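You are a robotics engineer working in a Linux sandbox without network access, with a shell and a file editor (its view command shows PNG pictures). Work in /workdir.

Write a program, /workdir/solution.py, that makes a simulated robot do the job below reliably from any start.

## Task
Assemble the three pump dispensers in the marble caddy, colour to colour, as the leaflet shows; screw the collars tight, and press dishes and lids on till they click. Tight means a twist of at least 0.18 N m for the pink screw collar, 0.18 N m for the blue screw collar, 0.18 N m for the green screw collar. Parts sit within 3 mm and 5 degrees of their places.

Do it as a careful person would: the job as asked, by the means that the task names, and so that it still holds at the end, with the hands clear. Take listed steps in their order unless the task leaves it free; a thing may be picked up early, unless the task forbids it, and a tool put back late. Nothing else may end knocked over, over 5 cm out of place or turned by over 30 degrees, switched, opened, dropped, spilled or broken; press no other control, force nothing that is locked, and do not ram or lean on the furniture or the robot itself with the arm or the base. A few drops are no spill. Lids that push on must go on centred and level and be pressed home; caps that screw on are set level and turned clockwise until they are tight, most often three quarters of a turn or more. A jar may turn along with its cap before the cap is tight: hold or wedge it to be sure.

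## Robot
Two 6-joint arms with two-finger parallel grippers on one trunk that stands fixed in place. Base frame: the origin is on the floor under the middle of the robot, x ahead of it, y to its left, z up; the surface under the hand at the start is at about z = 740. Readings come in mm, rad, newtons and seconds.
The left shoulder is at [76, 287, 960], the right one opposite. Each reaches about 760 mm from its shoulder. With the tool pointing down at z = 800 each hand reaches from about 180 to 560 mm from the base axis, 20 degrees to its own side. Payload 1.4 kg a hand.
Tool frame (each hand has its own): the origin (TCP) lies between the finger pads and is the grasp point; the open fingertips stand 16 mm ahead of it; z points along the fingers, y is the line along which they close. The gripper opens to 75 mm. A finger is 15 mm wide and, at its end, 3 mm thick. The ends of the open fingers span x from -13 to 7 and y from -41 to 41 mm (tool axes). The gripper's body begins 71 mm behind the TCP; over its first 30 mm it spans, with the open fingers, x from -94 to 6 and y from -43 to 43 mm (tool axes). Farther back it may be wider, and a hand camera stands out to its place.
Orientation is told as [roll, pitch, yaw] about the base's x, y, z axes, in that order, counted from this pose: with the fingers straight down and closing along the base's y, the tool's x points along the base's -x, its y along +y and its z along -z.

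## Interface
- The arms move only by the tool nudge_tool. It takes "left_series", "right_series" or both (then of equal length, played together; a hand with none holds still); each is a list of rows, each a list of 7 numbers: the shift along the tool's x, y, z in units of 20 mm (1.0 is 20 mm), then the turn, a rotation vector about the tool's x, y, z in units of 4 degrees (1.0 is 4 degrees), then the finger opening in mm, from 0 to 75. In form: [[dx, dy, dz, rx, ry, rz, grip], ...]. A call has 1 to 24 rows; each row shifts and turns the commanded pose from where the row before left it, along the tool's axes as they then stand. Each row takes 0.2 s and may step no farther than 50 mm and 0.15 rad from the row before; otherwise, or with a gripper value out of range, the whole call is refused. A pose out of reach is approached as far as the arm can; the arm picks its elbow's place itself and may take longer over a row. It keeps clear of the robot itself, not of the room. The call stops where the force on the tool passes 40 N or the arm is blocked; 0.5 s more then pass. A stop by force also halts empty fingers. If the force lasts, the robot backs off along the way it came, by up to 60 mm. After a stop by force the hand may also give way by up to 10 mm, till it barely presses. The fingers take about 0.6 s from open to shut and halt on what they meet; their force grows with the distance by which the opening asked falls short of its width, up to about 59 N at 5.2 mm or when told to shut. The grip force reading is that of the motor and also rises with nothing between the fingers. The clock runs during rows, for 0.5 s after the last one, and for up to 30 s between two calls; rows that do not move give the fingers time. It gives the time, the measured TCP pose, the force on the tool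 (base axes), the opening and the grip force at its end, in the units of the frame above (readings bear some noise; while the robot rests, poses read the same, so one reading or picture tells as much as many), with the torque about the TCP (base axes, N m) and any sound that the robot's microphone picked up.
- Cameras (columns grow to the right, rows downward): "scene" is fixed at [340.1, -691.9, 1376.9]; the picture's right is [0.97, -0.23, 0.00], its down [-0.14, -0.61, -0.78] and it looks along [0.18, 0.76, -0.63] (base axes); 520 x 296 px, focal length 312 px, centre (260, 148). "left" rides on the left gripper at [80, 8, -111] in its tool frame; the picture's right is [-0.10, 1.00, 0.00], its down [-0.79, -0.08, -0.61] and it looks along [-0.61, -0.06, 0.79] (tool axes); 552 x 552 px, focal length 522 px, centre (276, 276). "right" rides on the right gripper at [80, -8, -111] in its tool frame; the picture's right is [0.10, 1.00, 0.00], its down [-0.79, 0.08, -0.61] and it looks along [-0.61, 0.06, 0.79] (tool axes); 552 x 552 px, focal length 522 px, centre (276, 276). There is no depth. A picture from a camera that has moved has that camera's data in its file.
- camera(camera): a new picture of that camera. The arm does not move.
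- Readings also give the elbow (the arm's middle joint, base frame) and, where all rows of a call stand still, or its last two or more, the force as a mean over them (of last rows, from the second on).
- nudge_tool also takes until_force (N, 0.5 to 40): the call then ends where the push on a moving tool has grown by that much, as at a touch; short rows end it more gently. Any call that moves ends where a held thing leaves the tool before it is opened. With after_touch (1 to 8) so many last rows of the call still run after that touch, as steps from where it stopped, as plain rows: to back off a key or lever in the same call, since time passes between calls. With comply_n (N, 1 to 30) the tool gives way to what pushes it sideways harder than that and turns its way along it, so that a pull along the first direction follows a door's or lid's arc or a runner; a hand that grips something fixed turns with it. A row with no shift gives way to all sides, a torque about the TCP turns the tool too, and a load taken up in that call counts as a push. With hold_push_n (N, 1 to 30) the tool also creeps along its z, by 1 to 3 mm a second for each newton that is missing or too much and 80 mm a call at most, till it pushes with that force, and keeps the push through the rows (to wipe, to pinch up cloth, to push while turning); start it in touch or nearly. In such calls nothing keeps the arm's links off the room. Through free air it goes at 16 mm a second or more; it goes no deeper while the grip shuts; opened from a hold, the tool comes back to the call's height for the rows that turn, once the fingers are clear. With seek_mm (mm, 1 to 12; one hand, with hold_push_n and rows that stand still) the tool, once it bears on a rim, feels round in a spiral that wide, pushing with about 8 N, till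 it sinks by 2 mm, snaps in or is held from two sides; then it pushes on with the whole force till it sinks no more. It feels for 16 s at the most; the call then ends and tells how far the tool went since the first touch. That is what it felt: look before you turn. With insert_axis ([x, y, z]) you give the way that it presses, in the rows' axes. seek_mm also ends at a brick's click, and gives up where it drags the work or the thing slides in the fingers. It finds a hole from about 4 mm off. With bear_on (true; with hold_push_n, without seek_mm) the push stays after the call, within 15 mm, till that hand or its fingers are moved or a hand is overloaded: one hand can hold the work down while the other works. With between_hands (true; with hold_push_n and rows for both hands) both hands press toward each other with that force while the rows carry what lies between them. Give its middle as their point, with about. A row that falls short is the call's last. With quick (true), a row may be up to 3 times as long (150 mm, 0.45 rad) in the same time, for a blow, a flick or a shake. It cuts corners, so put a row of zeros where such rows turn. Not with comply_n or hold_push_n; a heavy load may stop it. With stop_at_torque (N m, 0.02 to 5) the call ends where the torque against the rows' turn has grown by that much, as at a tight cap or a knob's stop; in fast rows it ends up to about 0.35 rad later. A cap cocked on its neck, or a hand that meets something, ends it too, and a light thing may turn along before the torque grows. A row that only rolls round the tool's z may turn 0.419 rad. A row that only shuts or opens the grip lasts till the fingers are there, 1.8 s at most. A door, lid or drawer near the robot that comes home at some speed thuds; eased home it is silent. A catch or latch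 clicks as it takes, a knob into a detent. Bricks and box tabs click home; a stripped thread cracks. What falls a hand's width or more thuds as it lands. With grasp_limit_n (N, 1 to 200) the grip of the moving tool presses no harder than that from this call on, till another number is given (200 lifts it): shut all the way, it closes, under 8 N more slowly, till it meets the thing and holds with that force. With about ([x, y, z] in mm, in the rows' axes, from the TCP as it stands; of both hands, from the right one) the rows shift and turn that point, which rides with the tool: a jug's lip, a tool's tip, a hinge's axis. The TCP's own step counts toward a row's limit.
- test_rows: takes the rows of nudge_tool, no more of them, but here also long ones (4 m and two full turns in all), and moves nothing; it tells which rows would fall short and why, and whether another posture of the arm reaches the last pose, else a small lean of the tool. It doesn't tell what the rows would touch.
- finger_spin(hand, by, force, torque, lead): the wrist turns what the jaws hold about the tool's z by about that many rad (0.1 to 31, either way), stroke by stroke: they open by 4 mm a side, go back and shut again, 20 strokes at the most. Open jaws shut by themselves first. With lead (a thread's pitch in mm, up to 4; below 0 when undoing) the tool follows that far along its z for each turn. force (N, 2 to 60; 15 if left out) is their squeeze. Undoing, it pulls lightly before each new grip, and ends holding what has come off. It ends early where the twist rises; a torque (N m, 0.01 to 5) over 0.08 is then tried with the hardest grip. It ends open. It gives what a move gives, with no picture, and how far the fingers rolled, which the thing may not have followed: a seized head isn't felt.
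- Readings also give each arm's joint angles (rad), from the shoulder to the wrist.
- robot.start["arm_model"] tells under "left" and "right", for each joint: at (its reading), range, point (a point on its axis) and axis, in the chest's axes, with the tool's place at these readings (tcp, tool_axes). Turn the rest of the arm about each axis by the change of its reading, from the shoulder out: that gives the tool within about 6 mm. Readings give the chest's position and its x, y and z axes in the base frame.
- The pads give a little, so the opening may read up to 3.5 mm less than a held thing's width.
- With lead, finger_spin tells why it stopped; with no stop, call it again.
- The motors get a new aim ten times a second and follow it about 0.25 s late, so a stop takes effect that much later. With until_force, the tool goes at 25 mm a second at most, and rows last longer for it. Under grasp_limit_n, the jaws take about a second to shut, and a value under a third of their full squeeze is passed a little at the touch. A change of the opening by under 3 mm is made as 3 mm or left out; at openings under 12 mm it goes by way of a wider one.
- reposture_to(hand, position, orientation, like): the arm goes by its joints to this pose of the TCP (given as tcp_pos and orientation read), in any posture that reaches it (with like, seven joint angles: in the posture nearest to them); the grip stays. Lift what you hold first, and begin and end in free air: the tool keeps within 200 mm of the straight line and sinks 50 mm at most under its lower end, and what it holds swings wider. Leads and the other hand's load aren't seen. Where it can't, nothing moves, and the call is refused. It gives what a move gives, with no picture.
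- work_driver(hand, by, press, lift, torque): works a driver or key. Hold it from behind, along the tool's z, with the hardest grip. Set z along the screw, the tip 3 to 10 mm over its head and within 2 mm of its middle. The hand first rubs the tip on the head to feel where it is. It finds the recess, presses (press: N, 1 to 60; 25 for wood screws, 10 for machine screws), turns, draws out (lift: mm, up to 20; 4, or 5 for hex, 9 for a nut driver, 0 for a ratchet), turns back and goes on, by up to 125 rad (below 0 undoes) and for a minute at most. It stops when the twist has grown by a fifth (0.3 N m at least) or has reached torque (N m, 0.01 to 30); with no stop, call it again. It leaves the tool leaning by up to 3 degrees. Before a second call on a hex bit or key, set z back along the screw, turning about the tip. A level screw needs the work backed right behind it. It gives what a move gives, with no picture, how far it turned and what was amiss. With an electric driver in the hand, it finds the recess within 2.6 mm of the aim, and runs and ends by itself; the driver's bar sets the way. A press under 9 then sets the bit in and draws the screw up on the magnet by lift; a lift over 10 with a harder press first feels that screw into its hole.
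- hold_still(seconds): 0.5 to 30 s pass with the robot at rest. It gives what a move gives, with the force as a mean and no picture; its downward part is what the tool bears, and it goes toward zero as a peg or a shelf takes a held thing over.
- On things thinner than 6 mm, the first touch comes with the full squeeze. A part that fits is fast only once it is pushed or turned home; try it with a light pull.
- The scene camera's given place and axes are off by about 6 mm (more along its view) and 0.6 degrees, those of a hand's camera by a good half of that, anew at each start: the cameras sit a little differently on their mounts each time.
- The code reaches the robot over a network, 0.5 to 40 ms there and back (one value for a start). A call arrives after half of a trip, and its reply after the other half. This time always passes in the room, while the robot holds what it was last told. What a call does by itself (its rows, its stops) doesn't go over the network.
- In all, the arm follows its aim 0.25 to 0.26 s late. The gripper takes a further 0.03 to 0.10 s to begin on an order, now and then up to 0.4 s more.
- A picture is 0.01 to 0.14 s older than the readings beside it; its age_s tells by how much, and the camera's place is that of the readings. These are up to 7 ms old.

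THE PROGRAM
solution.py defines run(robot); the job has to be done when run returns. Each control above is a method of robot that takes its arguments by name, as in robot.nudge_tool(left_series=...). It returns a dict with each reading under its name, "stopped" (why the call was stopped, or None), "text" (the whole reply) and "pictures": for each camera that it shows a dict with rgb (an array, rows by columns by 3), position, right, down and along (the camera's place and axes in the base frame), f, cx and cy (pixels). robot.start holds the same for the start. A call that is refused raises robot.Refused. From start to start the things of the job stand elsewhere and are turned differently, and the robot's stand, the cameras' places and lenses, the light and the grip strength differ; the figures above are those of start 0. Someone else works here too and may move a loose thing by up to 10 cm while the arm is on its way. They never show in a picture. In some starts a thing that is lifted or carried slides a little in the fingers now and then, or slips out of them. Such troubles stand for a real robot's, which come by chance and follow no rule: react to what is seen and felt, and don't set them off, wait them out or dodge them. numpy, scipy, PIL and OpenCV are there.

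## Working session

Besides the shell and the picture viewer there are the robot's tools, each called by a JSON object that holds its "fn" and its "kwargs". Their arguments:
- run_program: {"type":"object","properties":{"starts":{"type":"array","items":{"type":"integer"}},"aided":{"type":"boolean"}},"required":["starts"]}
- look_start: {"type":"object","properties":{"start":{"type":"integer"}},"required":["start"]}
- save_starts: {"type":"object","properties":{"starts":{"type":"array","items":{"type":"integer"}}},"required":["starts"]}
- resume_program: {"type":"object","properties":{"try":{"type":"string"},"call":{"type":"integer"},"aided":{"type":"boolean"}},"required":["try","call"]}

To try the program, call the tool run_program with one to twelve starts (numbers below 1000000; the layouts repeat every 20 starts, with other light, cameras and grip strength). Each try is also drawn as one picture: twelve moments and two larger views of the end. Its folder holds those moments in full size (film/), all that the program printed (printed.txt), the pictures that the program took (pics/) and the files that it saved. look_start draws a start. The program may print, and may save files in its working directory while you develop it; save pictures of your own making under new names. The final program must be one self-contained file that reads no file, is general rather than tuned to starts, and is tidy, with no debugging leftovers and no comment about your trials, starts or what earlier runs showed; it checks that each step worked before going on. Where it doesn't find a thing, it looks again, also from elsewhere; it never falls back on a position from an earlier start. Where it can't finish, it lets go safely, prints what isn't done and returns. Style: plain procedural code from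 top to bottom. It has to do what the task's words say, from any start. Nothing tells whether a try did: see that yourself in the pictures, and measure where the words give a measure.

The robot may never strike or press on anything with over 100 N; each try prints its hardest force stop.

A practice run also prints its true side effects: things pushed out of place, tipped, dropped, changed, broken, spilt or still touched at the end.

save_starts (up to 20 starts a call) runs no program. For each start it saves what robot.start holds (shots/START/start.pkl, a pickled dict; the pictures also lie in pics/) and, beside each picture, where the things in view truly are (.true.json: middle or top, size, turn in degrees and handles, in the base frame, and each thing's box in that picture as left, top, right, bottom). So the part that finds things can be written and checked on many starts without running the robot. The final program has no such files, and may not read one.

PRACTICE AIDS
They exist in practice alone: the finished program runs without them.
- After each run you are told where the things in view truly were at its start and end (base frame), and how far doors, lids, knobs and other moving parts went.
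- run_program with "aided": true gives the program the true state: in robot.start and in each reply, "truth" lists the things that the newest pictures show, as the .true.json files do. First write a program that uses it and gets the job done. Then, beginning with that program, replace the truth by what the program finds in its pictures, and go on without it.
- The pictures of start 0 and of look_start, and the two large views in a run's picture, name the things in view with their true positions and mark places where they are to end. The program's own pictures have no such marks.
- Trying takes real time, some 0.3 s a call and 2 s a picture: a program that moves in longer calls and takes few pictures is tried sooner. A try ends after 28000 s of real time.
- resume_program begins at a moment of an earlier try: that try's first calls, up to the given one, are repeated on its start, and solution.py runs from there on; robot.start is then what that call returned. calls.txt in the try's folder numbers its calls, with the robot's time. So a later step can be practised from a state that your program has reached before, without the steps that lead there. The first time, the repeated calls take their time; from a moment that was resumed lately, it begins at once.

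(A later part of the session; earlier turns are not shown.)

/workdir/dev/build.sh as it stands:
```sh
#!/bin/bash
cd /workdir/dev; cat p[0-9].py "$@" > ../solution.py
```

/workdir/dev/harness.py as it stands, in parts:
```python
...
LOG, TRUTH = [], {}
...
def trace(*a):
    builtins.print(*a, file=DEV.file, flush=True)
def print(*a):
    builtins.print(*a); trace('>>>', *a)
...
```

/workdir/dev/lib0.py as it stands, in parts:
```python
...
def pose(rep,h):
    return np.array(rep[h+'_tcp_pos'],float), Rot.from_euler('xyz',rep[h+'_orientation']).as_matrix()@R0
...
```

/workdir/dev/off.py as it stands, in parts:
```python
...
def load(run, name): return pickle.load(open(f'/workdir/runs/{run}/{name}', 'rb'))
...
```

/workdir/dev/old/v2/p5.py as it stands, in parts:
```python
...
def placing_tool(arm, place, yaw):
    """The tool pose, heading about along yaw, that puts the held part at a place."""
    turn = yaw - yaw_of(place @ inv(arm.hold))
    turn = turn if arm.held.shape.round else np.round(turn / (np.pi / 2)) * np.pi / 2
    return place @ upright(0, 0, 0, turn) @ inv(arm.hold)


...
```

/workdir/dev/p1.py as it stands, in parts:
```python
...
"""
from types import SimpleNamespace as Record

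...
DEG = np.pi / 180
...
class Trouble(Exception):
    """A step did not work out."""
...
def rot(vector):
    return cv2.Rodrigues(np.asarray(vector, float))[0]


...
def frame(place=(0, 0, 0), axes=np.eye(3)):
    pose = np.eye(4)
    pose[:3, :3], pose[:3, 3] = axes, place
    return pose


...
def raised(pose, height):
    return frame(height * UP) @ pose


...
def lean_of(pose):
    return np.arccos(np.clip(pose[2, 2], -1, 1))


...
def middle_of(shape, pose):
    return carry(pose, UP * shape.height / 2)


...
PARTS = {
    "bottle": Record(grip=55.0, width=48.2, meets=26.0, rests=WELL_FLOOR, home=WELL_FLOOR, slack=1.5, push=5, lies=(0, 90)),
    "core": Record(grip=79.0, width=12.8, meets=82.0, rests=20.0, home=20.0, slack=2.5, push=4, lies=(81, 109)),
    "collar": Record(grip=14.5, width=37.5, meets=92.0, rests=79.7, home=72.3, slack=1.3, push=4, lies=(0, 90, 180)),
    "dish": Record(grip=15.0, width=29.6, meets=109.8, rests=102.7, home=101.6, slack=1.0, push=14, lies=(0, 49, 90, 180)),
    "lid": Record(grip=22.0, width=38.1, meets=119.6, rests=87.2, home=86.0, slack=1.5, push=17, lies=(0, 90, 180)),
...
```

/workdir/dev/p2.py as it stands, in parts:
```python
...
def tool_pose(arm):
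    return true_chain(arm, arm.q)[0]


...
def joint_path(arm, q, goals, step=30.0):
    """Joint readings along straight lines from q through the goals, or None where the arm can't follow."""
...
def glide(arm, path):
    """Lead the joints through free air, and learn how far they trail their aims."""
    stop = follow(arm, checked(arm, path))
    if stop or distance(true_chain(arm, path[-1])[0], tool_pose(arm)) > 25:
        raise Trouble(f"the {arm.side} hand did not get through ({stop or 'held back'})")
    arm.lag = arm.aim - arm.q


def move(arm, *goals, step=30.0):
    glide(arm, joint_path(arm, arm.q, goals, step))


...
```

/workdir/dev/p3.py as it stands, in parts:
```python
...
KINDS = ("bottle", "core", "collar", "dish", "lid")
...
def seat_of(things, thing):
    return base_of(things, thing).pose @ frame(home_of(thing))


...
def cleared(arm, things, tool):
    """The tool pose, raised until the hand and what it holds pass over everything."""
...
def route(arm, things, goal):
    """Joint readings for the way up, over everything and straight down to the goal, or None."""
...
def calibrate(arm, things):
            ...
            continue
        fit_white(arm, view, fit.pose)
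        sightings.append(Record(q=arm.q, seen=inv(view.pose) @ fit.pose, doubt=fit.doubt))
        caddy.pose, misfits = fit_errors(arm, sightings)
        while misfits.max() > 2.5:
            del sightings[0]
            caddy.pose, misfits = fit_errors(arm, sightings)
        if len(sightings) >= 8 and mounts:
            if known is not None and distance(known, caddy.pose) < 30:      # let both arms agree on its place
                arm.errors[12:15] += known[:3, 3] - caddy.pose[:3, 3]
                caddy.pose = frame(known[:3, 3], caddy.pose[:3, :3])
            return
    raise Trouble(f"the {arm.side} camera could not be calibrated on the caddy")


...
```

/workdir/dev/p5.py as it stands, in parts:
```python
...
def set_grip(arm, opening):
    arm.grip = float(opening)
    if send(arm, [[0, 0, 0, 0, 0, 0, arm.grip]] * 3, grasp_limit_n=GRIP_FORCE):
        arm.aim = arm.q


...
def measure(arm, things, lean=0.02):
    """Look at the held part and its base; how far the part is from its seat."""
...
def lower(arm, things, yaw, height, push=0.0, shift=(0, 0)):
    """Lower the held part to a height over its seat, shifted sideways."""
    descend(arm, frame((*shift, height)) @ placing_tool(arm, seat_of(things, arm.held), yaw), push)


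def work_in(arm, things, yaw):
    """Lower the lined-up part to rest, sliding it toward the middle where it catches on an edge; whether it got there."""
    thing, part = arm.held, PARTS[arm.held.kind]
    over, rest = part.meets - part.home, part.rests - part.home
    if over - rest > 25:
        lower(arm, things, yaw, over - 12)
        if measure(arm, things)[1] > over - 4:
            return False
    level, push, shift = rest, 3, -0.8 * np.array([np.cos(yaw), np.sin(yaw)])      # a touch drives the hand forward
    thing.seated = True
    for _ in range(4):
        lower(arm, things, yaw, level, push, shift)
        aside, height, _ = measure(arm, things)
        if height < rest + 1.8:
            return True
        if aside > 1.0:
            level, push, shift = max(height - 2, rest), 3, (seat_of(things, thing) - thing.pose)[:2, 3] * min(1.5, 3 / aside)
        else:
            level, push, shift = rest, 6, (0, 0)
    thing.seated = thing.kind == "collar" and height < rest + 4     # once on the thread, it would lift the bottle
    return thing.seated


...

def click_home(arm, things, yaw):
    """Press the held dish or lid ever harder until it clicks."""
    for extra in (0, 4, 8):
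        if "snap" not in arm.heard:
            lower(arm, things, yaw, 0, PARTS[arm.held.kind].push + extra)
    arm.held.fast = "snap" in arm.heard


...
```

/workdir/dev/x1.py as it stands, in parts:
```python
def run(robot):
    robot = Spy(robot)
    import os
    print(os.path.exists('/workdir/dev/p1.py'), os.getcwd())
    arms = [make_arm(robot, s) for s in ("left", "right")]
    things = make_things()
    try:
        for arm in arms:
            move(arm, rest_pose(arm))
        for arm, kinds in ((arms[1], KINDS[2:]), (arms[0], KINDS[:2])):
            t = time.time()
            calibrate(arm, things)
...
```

```bash
cd /workdir && awk '/CHECKPOINT lid_pink/,0' runs/026_start9/trace.txt | grep -E "OFF|PLAN|>>>|push|grip|!|INSPECT" | cut -c1-110 | head -120; grep CALIB runs/026_start{3,9}/trace.txt | cut -c1-220
```

```text
PLAN pink lid {'side': 'right', 'cost': 6.4, 'tilt': 40.0, 'swing': 0.0, 'pick_yaw': -1.8, 'place_yaw': 44.0} 
  grip 37.5 34.9 part in tool [-1.54  0.29  0.6 ]
  OFF [2.9 2.6 47.9 | 0.1 0.1 0.0] truth ([490.0, 110.0, 902.0], -47.0, 1) ([487.0, 108.0, 789.0], -90.0, 0)
  OFF [0.4 0.4 36.0 | 0.0 0.1 0.0] truth ([488.0, 109.0, 890.0], -48.0, 1) ([487.0, 108.0, 789.0], -90.0, 0)
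  OFF [2.4 2.2 33.6 | 1.1 -1.7 0.0] truth ([491.0, 111.0, 888.0], -48.0, 1) ([488.0, 109.0, 790.0], -90.0, 1)
  OFF [1.2 1.2 45.0 | -0.5 0.2 0.0] truth ([489.0, 110.0, 899.0], -48.0, 1) ([487.0, 108.0, 789.0], -90.0, 0)
  OFF [6.3 5.6 34.0 | 1.1 -1.6 0.0] truth ([494.0, 114.0, 888.0], -48.0, 1) ([487.0, 108.0, 789.0], -90.0, 0)
  OFF [0.7 1.4 41.3 | -0.1 0.2 0.0] truth ([489.0, 110.0, 895.0], -48.0, 1) ([487.0, 108.0, 789.0], -90.0, 0)
  OFF [2.0 1.9 33.1 | 1.1 -1.6 0.0] truth ([491.0, 112.0, 887.0], -48.0, 0) ([488.0, 109.0, 790.0], -90.0, 1)
  OFF [2.8 2.9 39.8 | -0.5 0.6 0.0] truth ([491.0, 112.0, 893.0], -48.0, 2) ([487.0, 108.0, 789.0], -90.0, 0)
  OFF [-1.0 0.7 34.8 | -0.3 0.8 0.0] truth ([487.0, 109.0, 888.0], -47.0, 1) ([487.0, 108.0, 789.0], -90.0, 0)
  OFF [-0.4 -0.3 19.8 | 0.1 0.4 0.0] truth ([488.0, 108.0, 873.0], -48.0, 1) ([487.0, 108.0, 789.0], -90.0, 0)
  push 3.0 rows 12 F [0.1, 0.4, 0.0] T [0.01, -0.04, -0.03] yaw 44
  OFF [-0.2 -0.3 1.5 | 0.4 -0.3 0.0] truth ([487.0, 108.0, 855.0], -48.0, 0) ([487.0, 108.0, 789.0], -90.0, 0)
  !657 None snap
  push 17.0 rows 17 F [0.3, 0.5, 0.6] T [0.02, -0.02, -0.04] yaw 44
  INSPECT [-0.7 -0.6 0.6 | 0.5 -0.3 0.0] truth ([487.0, 108.0, 854.0], -48.0, 0) ([487.0, 108.0, 789.0], -90.0
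PLAN blue lid {'side': 'right', 'cost': 5.3, 'tilt': 35.0, 'swing': 0.0, 'pick_yaw': 16.6, 'place_yaw': 39.2} 
  grip 37.5 35.0 part in tool [ 0.06 -0.2  -0.5 ]
  OFF [-0.6 2.3 44.5 | 0.5 0.5 0.0] truth ([487.0, 42.0, 898.0], -71.0, 1) ([487.0, 40.0, 789.0], -90.0, 0)
  OFF [-0.2 -0.6 39.0 | 0.1 0.2 0.0] truth ([487.0, 40.0, 893.0], -71.0, 1) ([487.0, 40.0, 789.0], -90.0, 0)
  OFF [3.4 1.2 33.4 | 1.4 -2.5 0.0] truth ([492.0, 42.0, 888.0], -71.0, 1) ([488.0, 41.0, 790.0], -90.0, 1)
  OFF [4.4 1.7 43.5 | -0.7 0.5 0.0] truth ([492.0, 42.0, 897.0], -71.0, 1) ([487.0, 40.0, 789.0], -90.0, 0)
  OFF [0.1 -0.1 39.1 | -0.2 0.1 0.0] truth ([488.0, 40.0, 893.0], -71.0, 1) ([487.0, 40.0, 789.0], -90.0, 0)
  OFF [0.7 0.3 23.2 | -0.1 0.1 0.0] truth ([488.0, 41.0, 877.0], -71.0, 0) ([487.0, 40.0, 789.0], -90.0, 0)
  push 3.0 rows 13 F [-1.7, -1.8, 0.2] T [-0.02, -0.02, 0.04] yaw 39
  OFF [1.4 0.7 6.5 | 0.9 -0.6 0.0] truth ([489.0, 42.0, 860.0], -71.0, 0) ([487.0, 40.0, 789.0], -90.0, 0)
  push 3.0 rows 8 F [0.8, -0.4, 0.2] T [-0.02, 0.01, -0.02] yaw 39
  OFF [1.2 0.7 6.4 | 0.5 -0.6 0.0] truth ([489.0, 42.0, 860.0], -71.0, 0) ([487.0, 40.0, 789.0], -90.0, 0)
  push 3.0 rows 8 F [3.3, 1.5, 1.3] T [-0.04, 0.01, 0.01] yaw 39
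  OFF [1.3 0.7 6.5 | 0.7 -0.9 0.0] truth ([489.0, 42.0, 860.0], -71.0, 1) ([487.0, 40.0, 789.0], -90.0, 0)
  push 3.0 rows 8 F [0.2, 0.0, 1.1] T [-0.02, -0.01, -0.04] yaw 39
  OFF [1.1 0.8 6.5 | 0.7 -0.7 0.0] truth ([489.0, 42.0, 860.0], -71.0, 1) ([487.0, 40.0, 789.0], -90.0, 0)
  OFF [2.0 2.0 40.2 | 0.2 -0.1 0.0] truth ([489.0, 42.0, 894.0], -71.0, 0) ([487.0, 40.0, 789.0], -90.0, 0)
  OFF [0.9 1.2 41.0 | 0.1 -0.0 0.0] truth ([488.0, 41.0, 895.0], -71.0, 0) ([487.0, 40.0, 789.0], -90.0, 0)
  OFF [-0.3 -0.5 24.5 | -0.5 -0.3 0.0] truth ([487.0, 41.0, 878.0], -71.0, 0) ([487.0, 40.0, 789.0], -90.0, 0)
  push 3.0 rows 13 F [-0.1, -0.5, -0.5] T [0.01, -0.03, -0.06] yaw 39
  OFF [-0.7 -0.2 1.8 | 0.3 0.1 0.0] truth ([487.0, 40.0, 855.0], -71.0, 0) ([487.0, 40.0, 789.0], -90.0, 0)
  !705 None snap
  push 17.0 rows 17 F [-0.7, -1.1, -0.3] T [0.01, -0.02, -0.01] yaw 39
  INSPECT [-0.6 -0.5 0.4 | 0.3 -0.1 0.0] truth ([487.0, 40.0, 854.0], -71.0, 0) ([487.0, 40.0, 789.0], -90.0, 
PLAN green lid {'side': 'right', 'cost': 4.7, 'tilt': 25.0, 'swing': 0.0, 'pick_yaw': 7.7, 'place_yaw': 33.2} 
  grip 37.8 34.8 part in tool [0.29 0.19 0.87]
  OFF [-1.7 0.2 40.6 | 0.1 0.5 0.0] truth ([486.0, -27.0, 895.0], -68.0, 1) ([487.0, -28.0, 789.0], -90.0, 0)
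  OFF [1.4 0.9 42.7 | 0.1 -0.2 0.0] truth ([488.0, -27.0, 897.0], -68.0, 0) ([487.0, -28.0, 789.0], -90.0, 0)
  OFF [0.3 -0.5 25.0 | 0.1 -0.4 0.0] truth ([488.0, -28.0, 878.0], -68.0, 0) ([487.0, -28.0, 789.0], -90.0, 0)
  push 3.0 rows 13 F [-0.6, 0.0, 2.1] T [0.0, 0.01, -0.01] yaw 33
  OFF [1.5 0.2 6.1 | 0.3 -0.2 0.0] truth ([489.0, -27.0, 860.0], -68.0, 0) ([487.0, -28.0, 789.0], -90.0, 0)
  push 3.0 rows 8 F [0.9, 0.1, 2.9] T [0.03, 0.02, 0.03] yaw 33
  OFF [1.5 0.2 6.3 | 0.3 -0.5 0.0] truth ([489.0, -27.0, 860.0], -68.0, 0) ([487.0, -28.0, 789.0], -90.0, 0)
  push 3.0 rows 8 F [2.1, 1.8, 2.3] T [0.02, 0.08, 0.02] yaw 33
  OFF [1.5 0.0 6.3 | 0.1 -0.6 0.0] truth ([489.0, -27.0, 860.0], -68.0, 1) ([487.0, -28.0, 789.0], -90.0, 0)
  push 3.0 rows 8 F [-0.4, -0.5, 1.1] T [-0.01, -0.01, -0.01] yaw 33
  OFF [1.5 0.1 6.3 | 0.0 -0.9 0.0] truth ([489.0, -27.0, 860.0], -68.0, 1) ([487.0, -28.0, 789.0], -90.0, 0)
  OFF [1.0 -0.3 39.3 | -0.7 -0.3 0.0] truth ([488.0, -28.0, 893.0], -68.0, 1) ([487.0, -28.0, 789.0], -90.0, 0
  OFF [2.3 1.3 33.0 | -0.2 -0.8 0.0] truth ([490.0, -26.0, 887.0], -68.0, 1) ([487.0, -28.0, 789.0], -90.0, 0)
  OFF [3.3 1.9 44.8 | 0.4 -0.3 0.0] truth ([490.0, -26.0, 899.0], -68.0, 0) ([487.0, -28.0, 789.0], -90.0, 0)
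  OFF [1.7 0.9 41.4 | 0.1 0.1 0.0] truth ([489.0, -27.0, 896.0], -68.0, 0) ([487.0, -28.0, 789.0], -90.0, 0)
  OFF [0.2 -1.2 22.5 | 0.1 -0.1 0.0] truth ([488.0, -28.0, 876.0], -68.0, 0) ([487.0, -28.0, 789.0], -90.0, 0)
  !747 None snap
  push 3.0 rows 13 F [-1.6, -1.2, -0.2] T [0.04, 0.02, -0.02] yaw 33
  OFF [-0.5 -0.3 0.3 | 0.1 0.3 0.0] truth ([488.0, -27.0, 854.0], -68.0, 1) ([488.0, -28.0, 789.0], -90.0, 1)
  INSPECT [-0.4 -0.1 0.1 | 0.4 0.1 0.0] truth ([487.0, -28.0, 854.0], -68.0, 0) ([487.0, -28.0, 789.0], -90.0,
>>> All three dispensers are assembled.
>>> cpu 141 calls 753
runs/026_start3/trace.txt:CALIBRATED right [-6.5 -5.4 8.7 | -0.3 0.0 0.2] [ 0.05 -0.71  0.   -3.68  1.18  1.81] [ 0.    0.   -0.18] [1.02 1.   0.93] [500.86  40.51 740.  ] -90.15880073603108 ([483.0, 40.0, 753.0], -90.0,
runs/026_start3/trace.txt:CALIBRATED left [3.3 0.1 -0.4 | -0.0 0.1 -0.1] [ 0.13 -0.45  0.09 -5.64  0.89  3.37] [-8.3   2.93  0.86] [1.09 1.   0.93] [500.86  40.51 740.  ] -90.00728999067695 ([483.0, 40.0, 753.0], -90.0, 
runs/026_start9/trace.txt:CALIBRATED right [-3.0 -5.9 2.1 | 0.2 0.1 0.1] [ 0.05 -0.75 -0.13 -2.38 -2.95  4.8 ] [-0.    0.   -0.68] [1.02 1.   0.92] [492.38  54.97 740.  ] -89.19331723669522 ([483.0, 40.0, 753.0], -90.0, 
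runs/026_start9/trace.txt:CALIBRATED left [-0.2 1.0 0.2 | -0.3 -0.1 0.0] [-0.04 -0.05  0.07  3.7  -0.58  2.34] [ 0.    0.   -1.44] [1.01 1.   0.95] [468.68  36.25 740.  ] -90.03067979527192 ([483.0, 40.0, 753.0], -90.0, 
```

```bash
cd /workdir && ./py - <<'E'
s=open('dev/p5.py').read()
a=s.index('def work_in'); b=s.index('def click_home')
s=s[:a]+'''def work_in(arm, things, yaw, back):
    """Lower the lined-up part to rest, sliding it toward the middle where it catches on an edge; whether it got there.

    A touch drives the hand forward, so it aims back by so much."""
    thing, part = arm.held, PARTS[arm.held.kind]
    over, rest = part.meets - part.home, part.rests - part.home
    level, push, shift = rest, 3, -back * np.array([np.cos(yaw), np.sin(yaw)])
    if over - rest > 25:
        lower(arm, things, yaw, over - 12, 0, 2 * shift)
        if measure(arm, things)[1] > over - 4:
            return False
    thing.seated = True
    for _ in range(4):
        lower(arm, things, yaw, level, push, shift)
        aside, height, _ = measure(arm, things)
        if height < rest + 1.8:
            return True
        if aside > 1.0:
            level, push = max(height - 2, rest), 3
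            shift = 0.7 * shift + (seat_of(things, thing) - thing.pose)[:2, 3] * min(1.5, 3 / aside)
        else:
            level, push, shift = rest, 6, np.zeros(2)
    thing.seated = thing.kind == "collar" and height < rest + 4     # once on the thread, it would lift the bottle
    return thing.seated


def set_on(arm, things, yaw):
    """Bring the held part to rest on its base.  The joints stick, so it is lined up by repeating the same descent."""
    thing, part = arm.held, PARTS[arm.held.kind]
    slack, backs = part.slack, cycle((0.8, 1.6, 0.3))
    for _ in range(12):
        tool = raised(placing_tool(arm, seat_of(things, thing), yaw), part.meets - part.home)
        move(arm, raised(tool, 26), raised(tool, 7), step=4)
        if measure(arm, things, 0.005)[0] > slack:
            slack += 0.2
        elif work_in(arm, things, yaw, next(backs)):
            return
    raise Trouble(f"the {thing.name} does not go on")


'''+s[b:]
open('dev/p5.py','w').write(s)
s=open('dev/p1.py').read()
s=s.replace('from types import SimpleNamespace as Record','from itertools import cycle\nfrom types import SimpleNamespace as Record')
open('dev/p1.py','w').write(s)
E
grep -h CHECKPOINT runs/026_start5/trace.txt | tr '\n' ' '; grep -h "grip " runs/026_start*/trace.txt | awk '{print $2}' | sort -n | uniq -c | tr '\n' ' '; echo; grep -h "FAIL" runs/026_start*/trace.txt | cut -c1-100 | head -20
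```

```text
CHECKPOINT bottle_green 46 CHECKPOINT bottle_blue 76 CHECKPOINT bottle_pink 99 CHECKPOINT core_green 120 CHECKPOINT core_blue 147 CHECKPOINT core_pink 170 CHECKPOINT collar_pink 193 CHECKPOINT collar_blue 305 CHECKPOINT collar_green 411 CHECKPOINT dish_pink 517 CHECKPOINT dish_blue 545 CHECKPOINT dish_green 574 CHECKPOINT lid_pink 600 CHECKPOINT lid_blue 624 CHECKPOINT lid_green 652       2 11.5       1 11.6       2 11.7       5 11.8       2 11.9       1 28.1       4 28.5       4 28.6       2 28.7       1 28.9       1 36.5      24 36.7      59 36.8      61 36.9      24 37.0      10 37.1       1 37.2       4 37.4       2 37.5       3 37.6       1 37.7       2 37.8       3 47.4       9 47.5 
     caddy FAIL q 0.47 n 116 tint 0.50 [0.7 -1.1 -0.6 | 0.1 -0.0 -0.5]
     pink lid FAIL q 0.13 n 7 tint 0.25 [-9.1 12.6 -12.1 | -0.1 -0.0 -0.0]
     green bottle FAIL q 0.30 n 70 tint 0.00 [-0.5 -1.1 0.9 | -1.2 1.5 0.3]
     blue dish FAIL q 0.14 n 17 tint 0.62 [1.3 0.5 2.2 | -0.0 -0.0 -0.0]
     caddy FAIL q 0.45 n 140 tint 0.00 [5.0 -2.3 0.2 | 0.1 0.1 -3.3]
     caddy FAIL q 0.44 n 125 tint 0.50 [4.3 1.2 4.4 | 0.3 0.4 -1.0]
```

View /workdir/runs/026_start9/film.png

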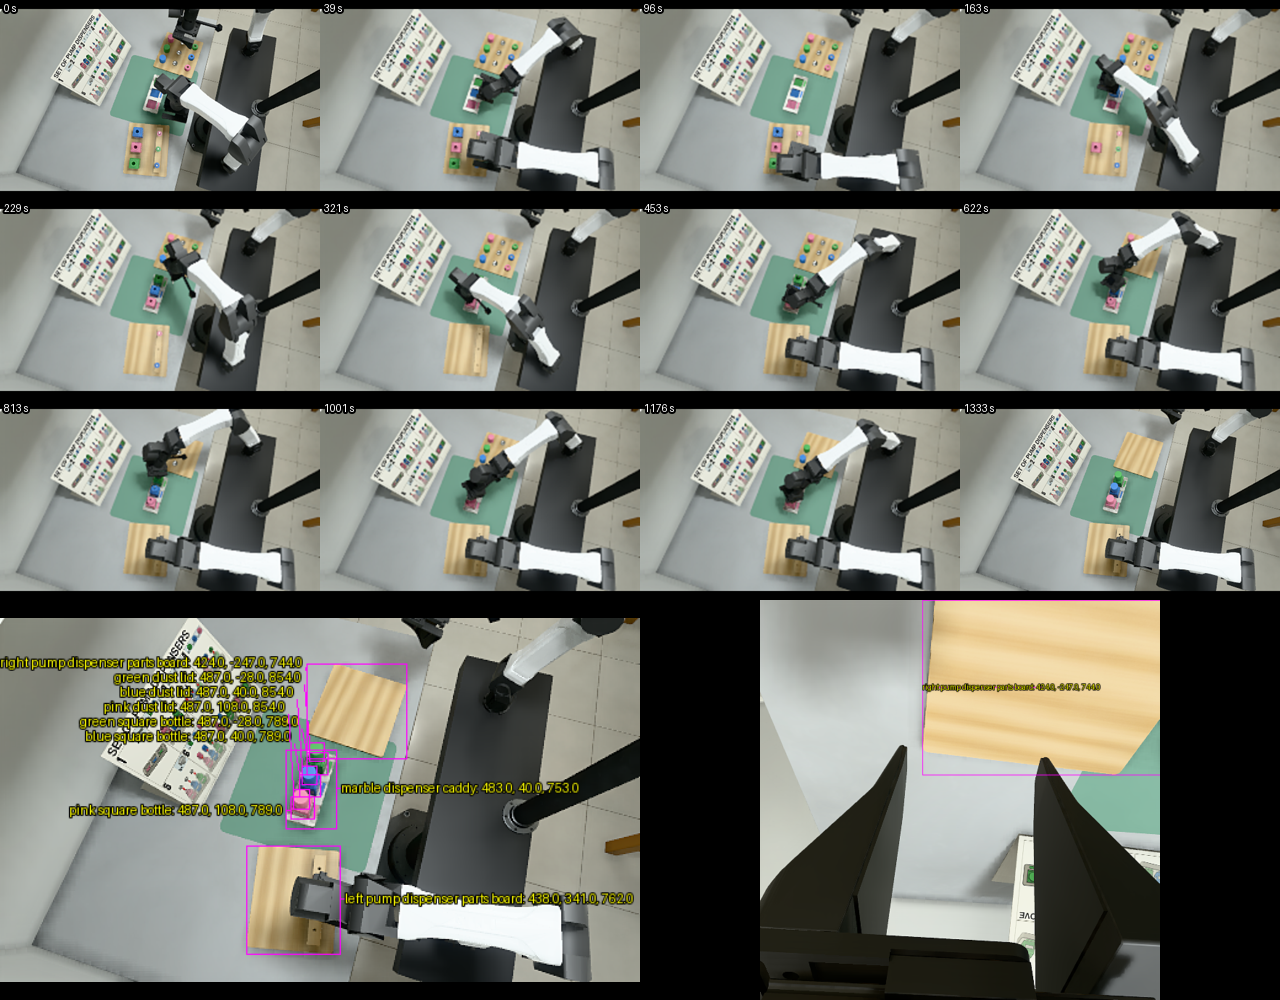

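```bash
cd /workdir && for f in runs/026_start*/trace.txt; do grep -n -B4 -A3 "FAIL" $f | cut -c1-130 | sed "s|^|${f:9:7} |"; done | head -70
```

```text
start17 259- #194 t=343 tool [ 374.83 -174.55  803.99] open 36.9
start17 260-     pink collar ok q 1.00 n 66 tint 1.00 [0.0 0.1 -0.1 | 0.0 0.0 -0.1]
start17 261- #197 t=350 tool [469.99  44.6  898.92] open 36.9
start17 262-     pink collar ok q 0.96 n 64 tint 1.00 [0.1 0.1 -0.0 | -0.8 0.9 -0.0]
start17 263:     caddy FAIL q 0.47 n 116 tint 0.50 [0.7 -1.1 -0.6 | 0.1 -0.0 -0.5]
start17 264-     caddy ok q 0.99 n 257 tint 1.00 [32.2 3.6 -0.2 | 0.0 -0.0 0.7]
start17 265-     pink bottle ok q 0.98 n 123 tint 1.00 [-0.0 0.0 0.0 | -0.1 0.0 0.1]
start17 266- #200 t=355 tool [504.09 103.33 863.97] open 36.9
start17 --
start17 840-  INSPECT [-0.9 -1.1 0.8 | 0.2 0.1 0.0] truth ([487.0, -29.0, 859.0], -60.0, 0) ([487.0, -28.0, 789.0], -90.0, 0)
start17 841-CHECKPOINT lid_pink 585
start17 842-PLAN pink lid {'side': 'right', 'cost': 6.3, 'tilt': 40.0, 'swing': 0.0, 'pick_yaw': -3.8, 'place_yaw': 42.2} 1.7s
start17 843- #587 t=1068 tool [ 517.66 -330.49  831.34] open 60.4
start17 844:     pink lid FAIL q 0.13 n 7 tint 0.25 [-9.1 12.6 -12.1 | -0.1 -0.0 -0.0]
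start17 845->>> the pink lid is not where it was
start17 846- #590 t=1074 tool [ 423.76 -314.6   949.09] open 60.4
start17 847-     spot pink lid (1.0, 27, [442.0, -310.0, 749.0], 0) 0.2s
start3/ 49-  grip 47.5 35.5 part in tool [-0.63 -0.8  -0.74]
start3/ 50- #54 t=113 tool [528.63 445.77 807.59] open 47.5
start3/ 51-     green bottle ok q 0.76 n 118 tint 0.75 [0.6 -0.3 0.4 | 0.0 -0.4 0.1]
start3/ 52- #56 t=116 tool [525.05 444.49 844.06] open 46.8
start3/ 53:     green bottle FAIL q 0.30 n 70 tint 0.00 [-0.5 -1.1 0.9 | -1.2 1.5 0.3]
start3/ 54-     green bottle ok q 0.87 n 162 tint 1.00 [0.6 -2.5 -21.3 | -2.1 -0.5 -1.0]
start3/ 55- #59 t=123 tool [379.48  48.93 936.4 ] open 46.8
start3/ 56-     green bottle ok q 0.89 n 165 tint 1.00 [-0.4 0.4 -0.1 | 0.4 0.4 0.3]
start3/ --
start3/ 800-PLAN blue dish {'side': 'right', 'cost': 6.6, 'tilt': 30.0, 'swing': 0.0, 'pick_yaw': 6.9, 'place_yaw': 37.4} 1.8s
start3/ 801- #562 t=1026 tool [ 456.62 -251.77  826.96] open 51.7
start3/ 802-     blue dish ok q 0.75 n 62 tint 1.00 [0.1 0.2 1.7 | 0.0 -0.1 -0.0]
start3/ 803- #564 t=1028 tool [ 455.14 -253.03  788.55] open 51.7
start3/ 804:     blue dish FAIL q 0.14 n 17 tint 0.62 [1.3 0.5 2.2 | -0.0 -0.0 -0.0]
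start3/ 805->>> the blue dish is not where it was
start3/ 806- #567 t=1034 tool [ 350.4  -237.13  945.85] open 51.7
start3/ 807-     spot blue dish (0.92, 34, [445.0, -163.0, 748.0], 0) 0.7s
start5/ 275- #205 t=360 tool [ 379.92 -168.19  804.73] open 36.8
start5/ 276-     pink collar ok q 1.00 n 66 tint 0.75 [0.2 -0.2 -0.1 | -0.2 -0.1 -0.0]
start5/ 277- #208 t=367 tool [468.53  35.55 895.4 ] open 36.8
start5/ 278-     pink collar ok q 0.96 n 66 tint 1.00 [-0.2 -0.2 -0.2 | -0.4 0.6 -0.0]
start5/ 279:     caddy FAIL q 0.45 n 140 tint 0.00 [5.0 -2.3 0.2 | 0.1 0.1 -3.3]
start5/ 280-     caddy ok q 0.98 n 351 tint 1.00 [28.1 18.2 -0.6 | -0.1 -0.1 1.7]
start5/ 281-     pink bottle ok q 0.97 n 112 tint 1.00 [-0.0 0.1 0.4 | 0.3 -0.2 0.1]
start5/ 282- #211 t=374 tool [497.12 112.85 861.79] open 36.8
start9/ 269- #202 t=354 tool [ 361.05 -158.86  805.33] open 37.0
start9/ 270-     pink collar ok q 0.91 n 65 tint 1.00 [-0.0 0.0 -0.0 | -0.1 -0.0 0.0]
start9/ 271- #205 t=361 tool [467.68  47.09 896.56] open 37.0
start9/ 272-     pink collar ok q 0.91 n 65 tint 1.00 [-0.1 -0.1 -0.0 | -0.1 0.2 0.0]
start9/ 273:     caddy FAIL q 0.44 n 125 tint 0.50 [4.3 1.2 4.4 | 0.3 0.4 -1.0]
start9/ 274-     caddy ok q 0.96 n 299 tint 1.00 [23.6 19.8 0.3 | -0.2 0.1 0.8]
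start9/ 275-     pink bottle ok q 0.97 n 118 tint 1.00 [-0.2 -0.0 0.2 | 0.1 -0.0 -0.0]
start9/ 276- #208 t=368 tool [493.56 123.45 866.9 ] open 37.0
```

```bash
cd /workdir && sed -i 's/distance(known, caddy.pose) < 30:/distance(known, caddy.pose) < 45:/' dev/p3.py && cat > dev/x12.py <<'E'


# practice: let go of parts on purpose to exercise the recovery
DROPPED, _bring = set(), bring
DROP_KINDS = KINDS
def bring(arm, things):
    thing = arm.held
    if thing.name not in DROPPED and thing.kind in DROP_KINDS:
        DROPPED.add(thing.name)
        rng = np.random.default_rng(int(abs(thing.pose[0, 3]) * 100))
        here = tool_pose(arm); u = rng.choice([0, 0.35, 0.6])
        if u:
            goal = cleared(arm, things, frame(here[:3, 3] + u * (seat_of(things, thing)[:3, 3] - here[:3, 3]) * (1, 1, 0), here[:3, :3]))
            path = route(arm, things, goal)
            if path: glide(arm, path)
        here = tool_pose(arm)
        turn = rng.uniform(-25, 25) * DEG
        path = joint_path(arm, arm.q, [raised(here, 10) @ frame(axes=rot((0, turn, 0)))])
        if path: glide(arm, path)
        set_grip(arm, 75); set_grip(arm, 0)
        trace('DROP', thing.name, u, round(turn / DEG), tool_pose(arm)[:3, 3])
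        raise Trouble(f'dropped {thing.name} u={u}')
    return _bring(arm, things)
_find_part = find_part
def find_part(arm, things, thing):
    t = time.process_time(); n = arm.robot.n
    _find_part(arm, things, thing)
    cands = [(t['centre'], t['yaw'], t['tilt']) for name, t in TRUTH.items() if thing.kind in name and (thing.kind == 'dish' or thing.colour in name) and 'board' not in name]
    trace('FOUND', thing.name, None if thing.pose is None else (middle_of(thing.shape, thing.pose).round().tolist(), round(lean_of(thing.pose) / DEG), 'seated' * thing.seated), 'truth', cands, f'{time.process_time() - t:.0f}s {arm.robot.n - n} calls')
E
dev/build.sh harness.py x12.py; ./py - <<'E'
import pickle
L=pickle.load(open('/workdir/runs/026_start3/log.pkl','rb'))
for name,kw,rep in L[560:566]:
    print(name,[ (t['name'],t['centre']) for t in rep.get('truth') or [] if 'dish' in t['name']])
E
```

```text
nudge_tool [('steel pump dish', [488.0, 108.0, 859.0]), ('steel pump dish', [445.0, -250.0, 757.0]), ('steel pump dish', [449.0, -325.0, 757.0])]
camera [('steel pump dish', [488.0, 108.0, 859.0]), ('steel pump dish', [445.0, -250.0, 757.0]), ('steel pump dish', [449.0, -325.0, 757.0])]
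nudge_tool [('steel pump dish', [488.0, 108.0, 859.0]), ('steel pump dish', [429.0, -163.0, 757.0]), ('steel pump dish', [449.0, -325.0, 757.0])]
camera [('steel pump dish', [488.0, 108.0, 859.0]), ('steel pump dish', [429.0, -163.0, 757.0]), ('steel pump dish', [449.0, -325.0, 757.0])]
nudge_tool [('steel pump dish', [488.0, 108.0, 859.0]), ('steel pump dish', [429.0, -163.0, 757.0]), ('steel pump dish', [449.0, -325.0, 757.0])]
nudge_tool [('steel pump dish', [488.0, 108.0, 859.0]), ('steel pump dish', [429.0, -163.0, 757.0]), ('steel pump dish', [449.0, -325.0, 757.0])]
```

{"fn": "run_program", "kwargs": {"starts": [0,1,2,4], "aided": true}}

```text
start 0: the program ran to its end; ended at 1566 s after 612 calls; force stops 0; side effects: none; picture: runs/027_start0/film.png
truly, at the start (base frame, mm): marble dispenser caddy middle [483.0, 40.0, 753.0], turned -90.0 degrees; pink square bottle middle [493.0, 342.0, 789.0], turned -108.0 degrees; pink pump core middle [365.0, 306.0, 795.0], turned -108.0 degrees; blue square bottle middle [469.0, 271.0, 789.0], turned -108.0 degrees; green square bottle middle [517.0, 414.0, 789.0], turned -108.0 degrees; pink screw collar middle [367.0, -167.0, 758.0], turned -93.0 degrees; steel pump dish middle [445.0, -171.0, 757.0], turned -93.0 degrees; pink dust lid middle [514.0, -325.0, 767.0], turned -93.0 degrees; blue screw collar middle [363.0, -242.0, 758.0], turned -93.0 degrees; steel pump dish middle [440.0, -246.0, 757.0], turned -93.0 degrees; blue dust lid middle [522.0, -175.0, 767.0], turned -93.0 degrees; green screw collar middle [358.0, -317.0, 758.0], turned -93.0 degrees; steel pump dish middle [436.0, -321.0, 757.0], turned -93.0 degrees; green dust lid middle [518.0, -250.0, 767.0],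 turned -93.0 degrees; right pump dispenser parts board middle [440.0, -246.0, 744.0], turned -93.0 degrees; left pump dispenser parts board middle [445.0, 358.0, 762.0], turned -108.0 degrees
truly, at the end (base frame, mm): marble dispenser caddy middle [483.0, 40.0, 753.0], turned -90.0 degrees; pink square bottle middle [493.0, 342.0, 789.0], turned -108.0 degrees; blue square bottle middle [333.0, 116.0, 764.0], turned 45.0 degrees; pink screw collar middle [367.0, -167.0, 758.0], turned -93.0 degrees; steel pump dish middle [445.0, -171.0, 757.0], turned -93.0 degrees; pink dust lid middle [514.0, -325.0, 767.0], turned -93.0 degrees; blue screw collar middle [363.0, -242.0, 758.0], turned -93.0 degrees; steel pump dish middle [440.0, -246.0, 757.0], turned -93.0 degrees; blue dust lid middle [522.0, -175.0, 767.0], turned -93.0 degrees; green screw collar middle [358.0, -317.0, 758.0], turned -93.0 degrees; steel pump dish middle [436.0, -321.0, 757.0], turned -93.0 degrees; green dust lid middle [518.0, -250.0, 767.0], turned -93.0 degrees; left pump dispenser parts board middle [446.0, 358.0, 762.0], turned -108.0 degrees; right pump dispenser parts board middle [440.0, -246.0, 744.0], turned -93.0 degrees
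dropped green bottle u=0.35
the caddy can't be made out
the caddy can't be made out
the caddy can't be made out
the caddy can't be made out
the caddy can't be made out
the caddy can't be made out
the caddy can't be made out
dropped blue bottle u=0.6
the left hand did not get through (held back)
the left hand did not get through (held back)
the left hand did not get through (held back)
the left hand did not get through (held back)
the left hand did not get through (held back)
the left hand did not get through (held back)
the left hand did not get through (held back)
the left hand did not get through (held back)
the blue bottle does not go on
the blue bottle needs another grasp
the pink bottle can't be found
the pink bottle can't be found
the pink bottle can't be found
the pink bottle can't be found
the pink bottle can't be found
the pink bottle can't be found
Not fitted: pink bottle, blue bottle, green bottle, pink core, blue core, green core, pink collar, blue collar, green collar, pink dish, blue dish, green dish, pink lid, blue lid, green lid
cpu 494 calls 612

start 1: the program ran to its end; ended at 1151 s after 477 calls; force stops 0; side effects: none; picture: runs/027_start1/film.png
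truly, at the start (base frame, mm): marble dispenser caddy middle [483.0, 40.0, 753.0], turned -90.0 degrees; pink square bottle middle [500.0, 363.0, 789.0], turned -98.0 degrees; pink pump core middle [380.0, 304.0, 795.0], turned -98.0 degrees; blue square bottle middle [489.0, 289.0, 789.0], turned -98.0 degrees; blue pump core middle [401.0, 453.0, 795.0], turned -98.0 degrees; green square bottle middle [510.0, 437.0, 789.0], turned -98.0 degrees; green pump core middle [391.0, 378.0, 795.0], turned -98.0 degrees; pink screw collar middle [365.0, -177.0, 758.0], turned -90.0 degrees; steel pump dish middle [443.0, -177.0, 757.0], turned -90.0 degrees; pink dust lid middle [521.0, -327.0, 767.0], turned -90.0 degrees; blue screw collar middle [365.0, -252.0, 758.0], turned -90.0 degrees; steel pump dish middle [443.0, -252.0, 757.0], turned -90.0 degrees; blue dust lid middle [521.0, -177.0, 767.0], turned -90.0 degrees; green screw collar middle [365.0, -327.0, 758.0], turned -90.0 degrees; steel pump dish middle [443.0, -327.0, 757.0], turned -90.0 degrees; green dust lid middle [521.0, -252.0, 767.0], turned -90.0 degrees
truly, at the end (base frame, mm): marble dispenser caddy middle [483.0, 40.0, 753.0], turned -90.0 degrees; pink square bottle middle [700.0, 178.0, 764.0], turned -117.0 degrees; pink pump core middle [380.0, 303.0, 795.0], turned -98.0 degrees; blue square bottle middle [343.0, 10.0, 764.0], turned -46.0 degrees; blue pump core middle [401.0, 451.0, 795.0], turned -98.0 degrees; green square bottle middle [487.0, -28.0, 789.0], turned -90.0 degrees; green pump core middle [449.0, 204.0, 750.0], turned 133.0 degrees; pink screw collar middle [365.0, -177.0, 758.0], turned -90.0 degrees; steel pump dish middle [443.0, -177.0, 757.0], turned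 -90.0 degrees; pink dust lid middle [521.0, -327.0, 767.0], turned -90.0 degrees; blue screw collar middle [365.0, -252.0, 758.0], turned -90.0 degrees; steel pump dish middle [443.0, -252.0, 757.0], turned -90.0 degrees; blue dust lid middle [521.0, -177.0, 767.0], turned -90.0 degrees; green screw collar middle [365.0, -327.0, 758.0], turned -90.0 degrees; steel pump dish middle [443.0, -327.0, 757.0], turned -90.0 degrees; green dust lid middle [521.0, -252.0, 767.0], turned -90.0 degrees
dropped green bottle u=0.0
dropped blue bottle u=0.0
the caddy can't be made out
the caddy can't be made out
the caddy can't be made out
the caddy can't be made out
the caddy can't be made out
the caddy can't be made out
the caddy can't be made out
dropped pink bottle u=0.35
there is no way to take the pink bottle to its place
there is no way to take the pink bottle to its place
there is no way to take the pink bottle to its place
there is no way to take the pink bottle to its place
there is no way to take the pink bottle to its place
there is no way to take the pink bottle to its place
there is no way to take the pink bottle to its place
dropped green core u=0.6
the green bottle can't be made out
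the green bottle can't be made out
the green bottle can't be made out
the green bottle can't be made out
the green bottle can't be made out
the green bottle can't be made out
the green bottle can't be made out
Not fitted: pink bottle, blue bottle, pink core, blue core, green core, pink collar, blue collar, green collar, pink dish, blue dish, green dish, pink lid, blue lid, green lid
cpu 212 calls 477

start 2: the program ran to its end; ended at 1885 s after 867 calls; force stops 0; side effects: none; picture: runs/027_start2/film.png
truly, at the start (base frame, mm): marble dispenser caddy middle [483.0, 40.0, 753.0], turned -90.0 degrees; pink square bottle middle [493.0, 366.0, 789.0], turned -89.0 degrees; pink pump core middle [384.0, 290.0, 795.0], turned -89.0 degrees; blue square bottle middle [494.0, 291.0, 789.0], turned -89.0 degrees; pink screw collar middle [342.0, -175.0, 758.0], turned -87.0 degrees; steel pump dish middle [420.0, -170.0, 757.0], turned -87.0 degrees; pink dust lid middle [506.0, -316.0, 767.0], turned -87.0 degrees; blue screw collar middle [346.0, -250.0, 758.0], turned -87.0 degrees; steel pump dish middle [424.0, -245.0, 757.0], turned -87.0 degrees; blue dust lid middle [497.0, -166.0, 767.0], turned -87.0 degrees; green screw collar middle [351.0, -325.0, 758.0], turned -87.0 degrees; steel pump dish middle [428.0, -320.0, 757.0], turned -87.0 degrees; green dust lid middle [502.0, -241.0, 767.0], turned -87.0 degrees; right pump dispenser parts board middle [424.0, -245.0, 744.0], turned -87.0 degrees; left pump dispenser parts board middle [443.0, 366.0, 762.0], turned -89.0 degrees
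truly, at the end (base frame, mm): marble dispenser caddy middle [483.0, 40.0, 753.0], turned -90.0 degrees; pink square bottle middle [487.0, 108.0, 789.0], turned -90.0 degrees; pink pump core middle [487.0, 108.0, 813.0], turned 23.0 degrees; blue square bottle middle [622.0, 238.0, 764.0], turned 30.0 degrees; green square bottle middle [487.0, -28.0, 789.0], turned -90.0 degrees; pink screw collar middle [487.0, 108.0, 831.0], turned -54.0 degrees; steel pump dish middle [420.0, -171.0, 757.0], turned -87.0 degrees; blue screw collar middle [347.0, -251.0, 758.0], turned -87.0 degrees; steel pump dish middle [425.0, -246.0, 757.0], turned -87.0 degrees; blue dust lid middle [500.0, -171.0, 767.0], turned -85.0 degrees; green screw collar middle [351.0, -326.0, 758.0], turned -87.0 degrees; green dust lid middle [503.0, -241.0, 767.0], turned -87.0 degrees; left pump dispenser parts board middle [443.0, 366.0, 762.0], turned -89.0 degrees; right pump dispenser parts board middle [425.0, -246.0, 744.0], turned -87.0 degrees
dropped green bottle u=0.0
dropped blue bottle u=0.35
there is no way to take the blue bottle to its place
there is no way to take the blue bottle to its place
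there is no way to take the blue bottle to its place
there is no way to take the blue bottle to its place
there is no way to take the blue bottle to its place
there is no way to take the blue bottle to its place
there is no way to take the blue bottle to its place
dropped pink bottle u=0.35
the caddy can't be made out
dropped green core u=0.35
the caddy can't be seen under the green core
the caddy can't be seen under the green core
the caddy can't be seen under the green core
the caddy can't be seen under the green core
the green bottle can't be made out
the caddy can't be seen under the green core
the caddy can't be seen under the green core
dropped pink core u=0.0
dropped pink collar u=0.6
the pink collar is not where it was
the pink collar is not where it was
the pink collar is not where it was
dropped pink dish u=0.6
dropped pink lid u=0.0
Not fitted: blue bottle, blue core, green core, blue collar, green collar, blue dish, green dish, blue lid, green lid
cpu 362 calls 867

start 4: the program ran to its end; ended at 2101 s after 1076 calls; force stops 0; side effects: none; picture: runs/027_start4/film.png
truly, at the start (base frame, mm): marble dispenser caddy middle [483.0, 40.0, 753.0], turned -90.0 degrees; pink square bottle middle [518.0, 350.0, 789.0], turned -93.0 degrees; pink pump core middle [404.0, 282.0, 795.0], turned -93.0 degrees; blue square bottle middle [514.0, 275.0, 789.0], turned -93.0 degrees; blue pump core middle [413.0, 431.0, 795.0], turned -93.0 degrees; green square bottle middle [523.0, 425.0, 789.0], turned -93.0 degrees; green pump core middle [409.0, 356.0, 795.0], turned -93.0 degrees; pink screw collar middle [366.0, -170.0, 758.0], turned -93.0 degrees; steel pump dish middle [444.0, -174.0, 757.0], turned -93.0 degrees;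 pink dust lid middle [515.0, -328.0, 767.0], turned -93.0 degrees; blue screw collar middle [363.0, -245.0, 758.0], turned -93.0 degrees; steel pump dish middle [440.0, -249.0, 757.0], turned -93.0 degrees; blue dust lid middle [522.0, -178.0, 767.0], turned -93.0 degrees; green screw collar middle [359.0, -320.0, 758.0], turned -93.0 degrees; steel pump dish middle [437.0, -324.0, 757.0], turned -93.0 degrees; green dust lid middle [518.0, -253.0, 767.0], turned -93.0 degrees
truly, at the end (base frame, mm): marble dispenser caddy middle [483.0, 40.0, 753.0], turned -90.0 degrees; pink square bottle middle [487.0, 108.0, 789.0], turned -90.0 degrees; pink pump core middle [462.0, 176.0, 750.0], turned -99.0 degrees; blue square bottle middle [488.0, 40.0, 789.0], turned -90.0 degrees; green square bottle middle [548.0, 230.0, 772.0], turned -95.0 degrees; green pump core middle [408.0, 356.0, 795.0], turned -93.0 degrees; pink screw collar middle [361.0, -174.0, 758.0], turned -92.0 degrees; steel pump dish middle [435.0, -173.0, 759.0], turned -108.0 degrees; pink dust lid middle [515.0, -328.0, 767.0], turned -93.0 degrees; blue screw collar middle [488.0, 40.0, 831.0], turned 2.0 degrees; steel pump dish middle [440.0, -249.0, 757.0], turned -93.0 degrees; blue dust lid middle [405.0, -146.0, 767.0], turned -80.0 degrees; green screw collar middle [359.0, -320.0, 758.0], turned -93.0 degrees; steel pump dish middle [487.0, 41.0, 859.0], turned 167.0 degrees; green dust lid middle [518.0, -253.0, 767.0], turned -93.0 degrees; left pump dispenser parts board middle [468.0, 353.0, 762.0], turned -93.0 degrees
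the green bottle is not where it was
dropped green bottle u=0.6
there is no way to take the green bottle to its place
there is no way to take the green bottle to its place
there is no way to take the green bottle to its place
there is no way to take the green bottle to its place
there is no way to take the green bottle to its place
there is no way to take the green bottle to its place
dropped blue bottle u=0.0
dropped pink bottle u=0.0
dropped blue core u=0.6
dropped pink core u=0.6
there is no way to take the pink core to its place
there is no way to take the pink core to its place
there is no way to take the pink core to its place
there is no way to take the pink core to its place
there is no way to take the pink core to its place
there is no way to take the pink core to its place
there is no way to take the pink core to its place
dropped blue collar u=0.0
dropped blue dish u=0.35
dropped blue lid u=0.35
the blue lid does not go on
the blue lid does not go on
the blue lid does not go on
the blue lid does not go on
the blue lid does not go on
the blue lid does not go on
the blue lid does not go on
Not fitted: green bottle, pink core, green core, pink collar, green collar, pink dish, green dish, pink lid, blue lid, green lid
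cpu 375 calls 1076
```

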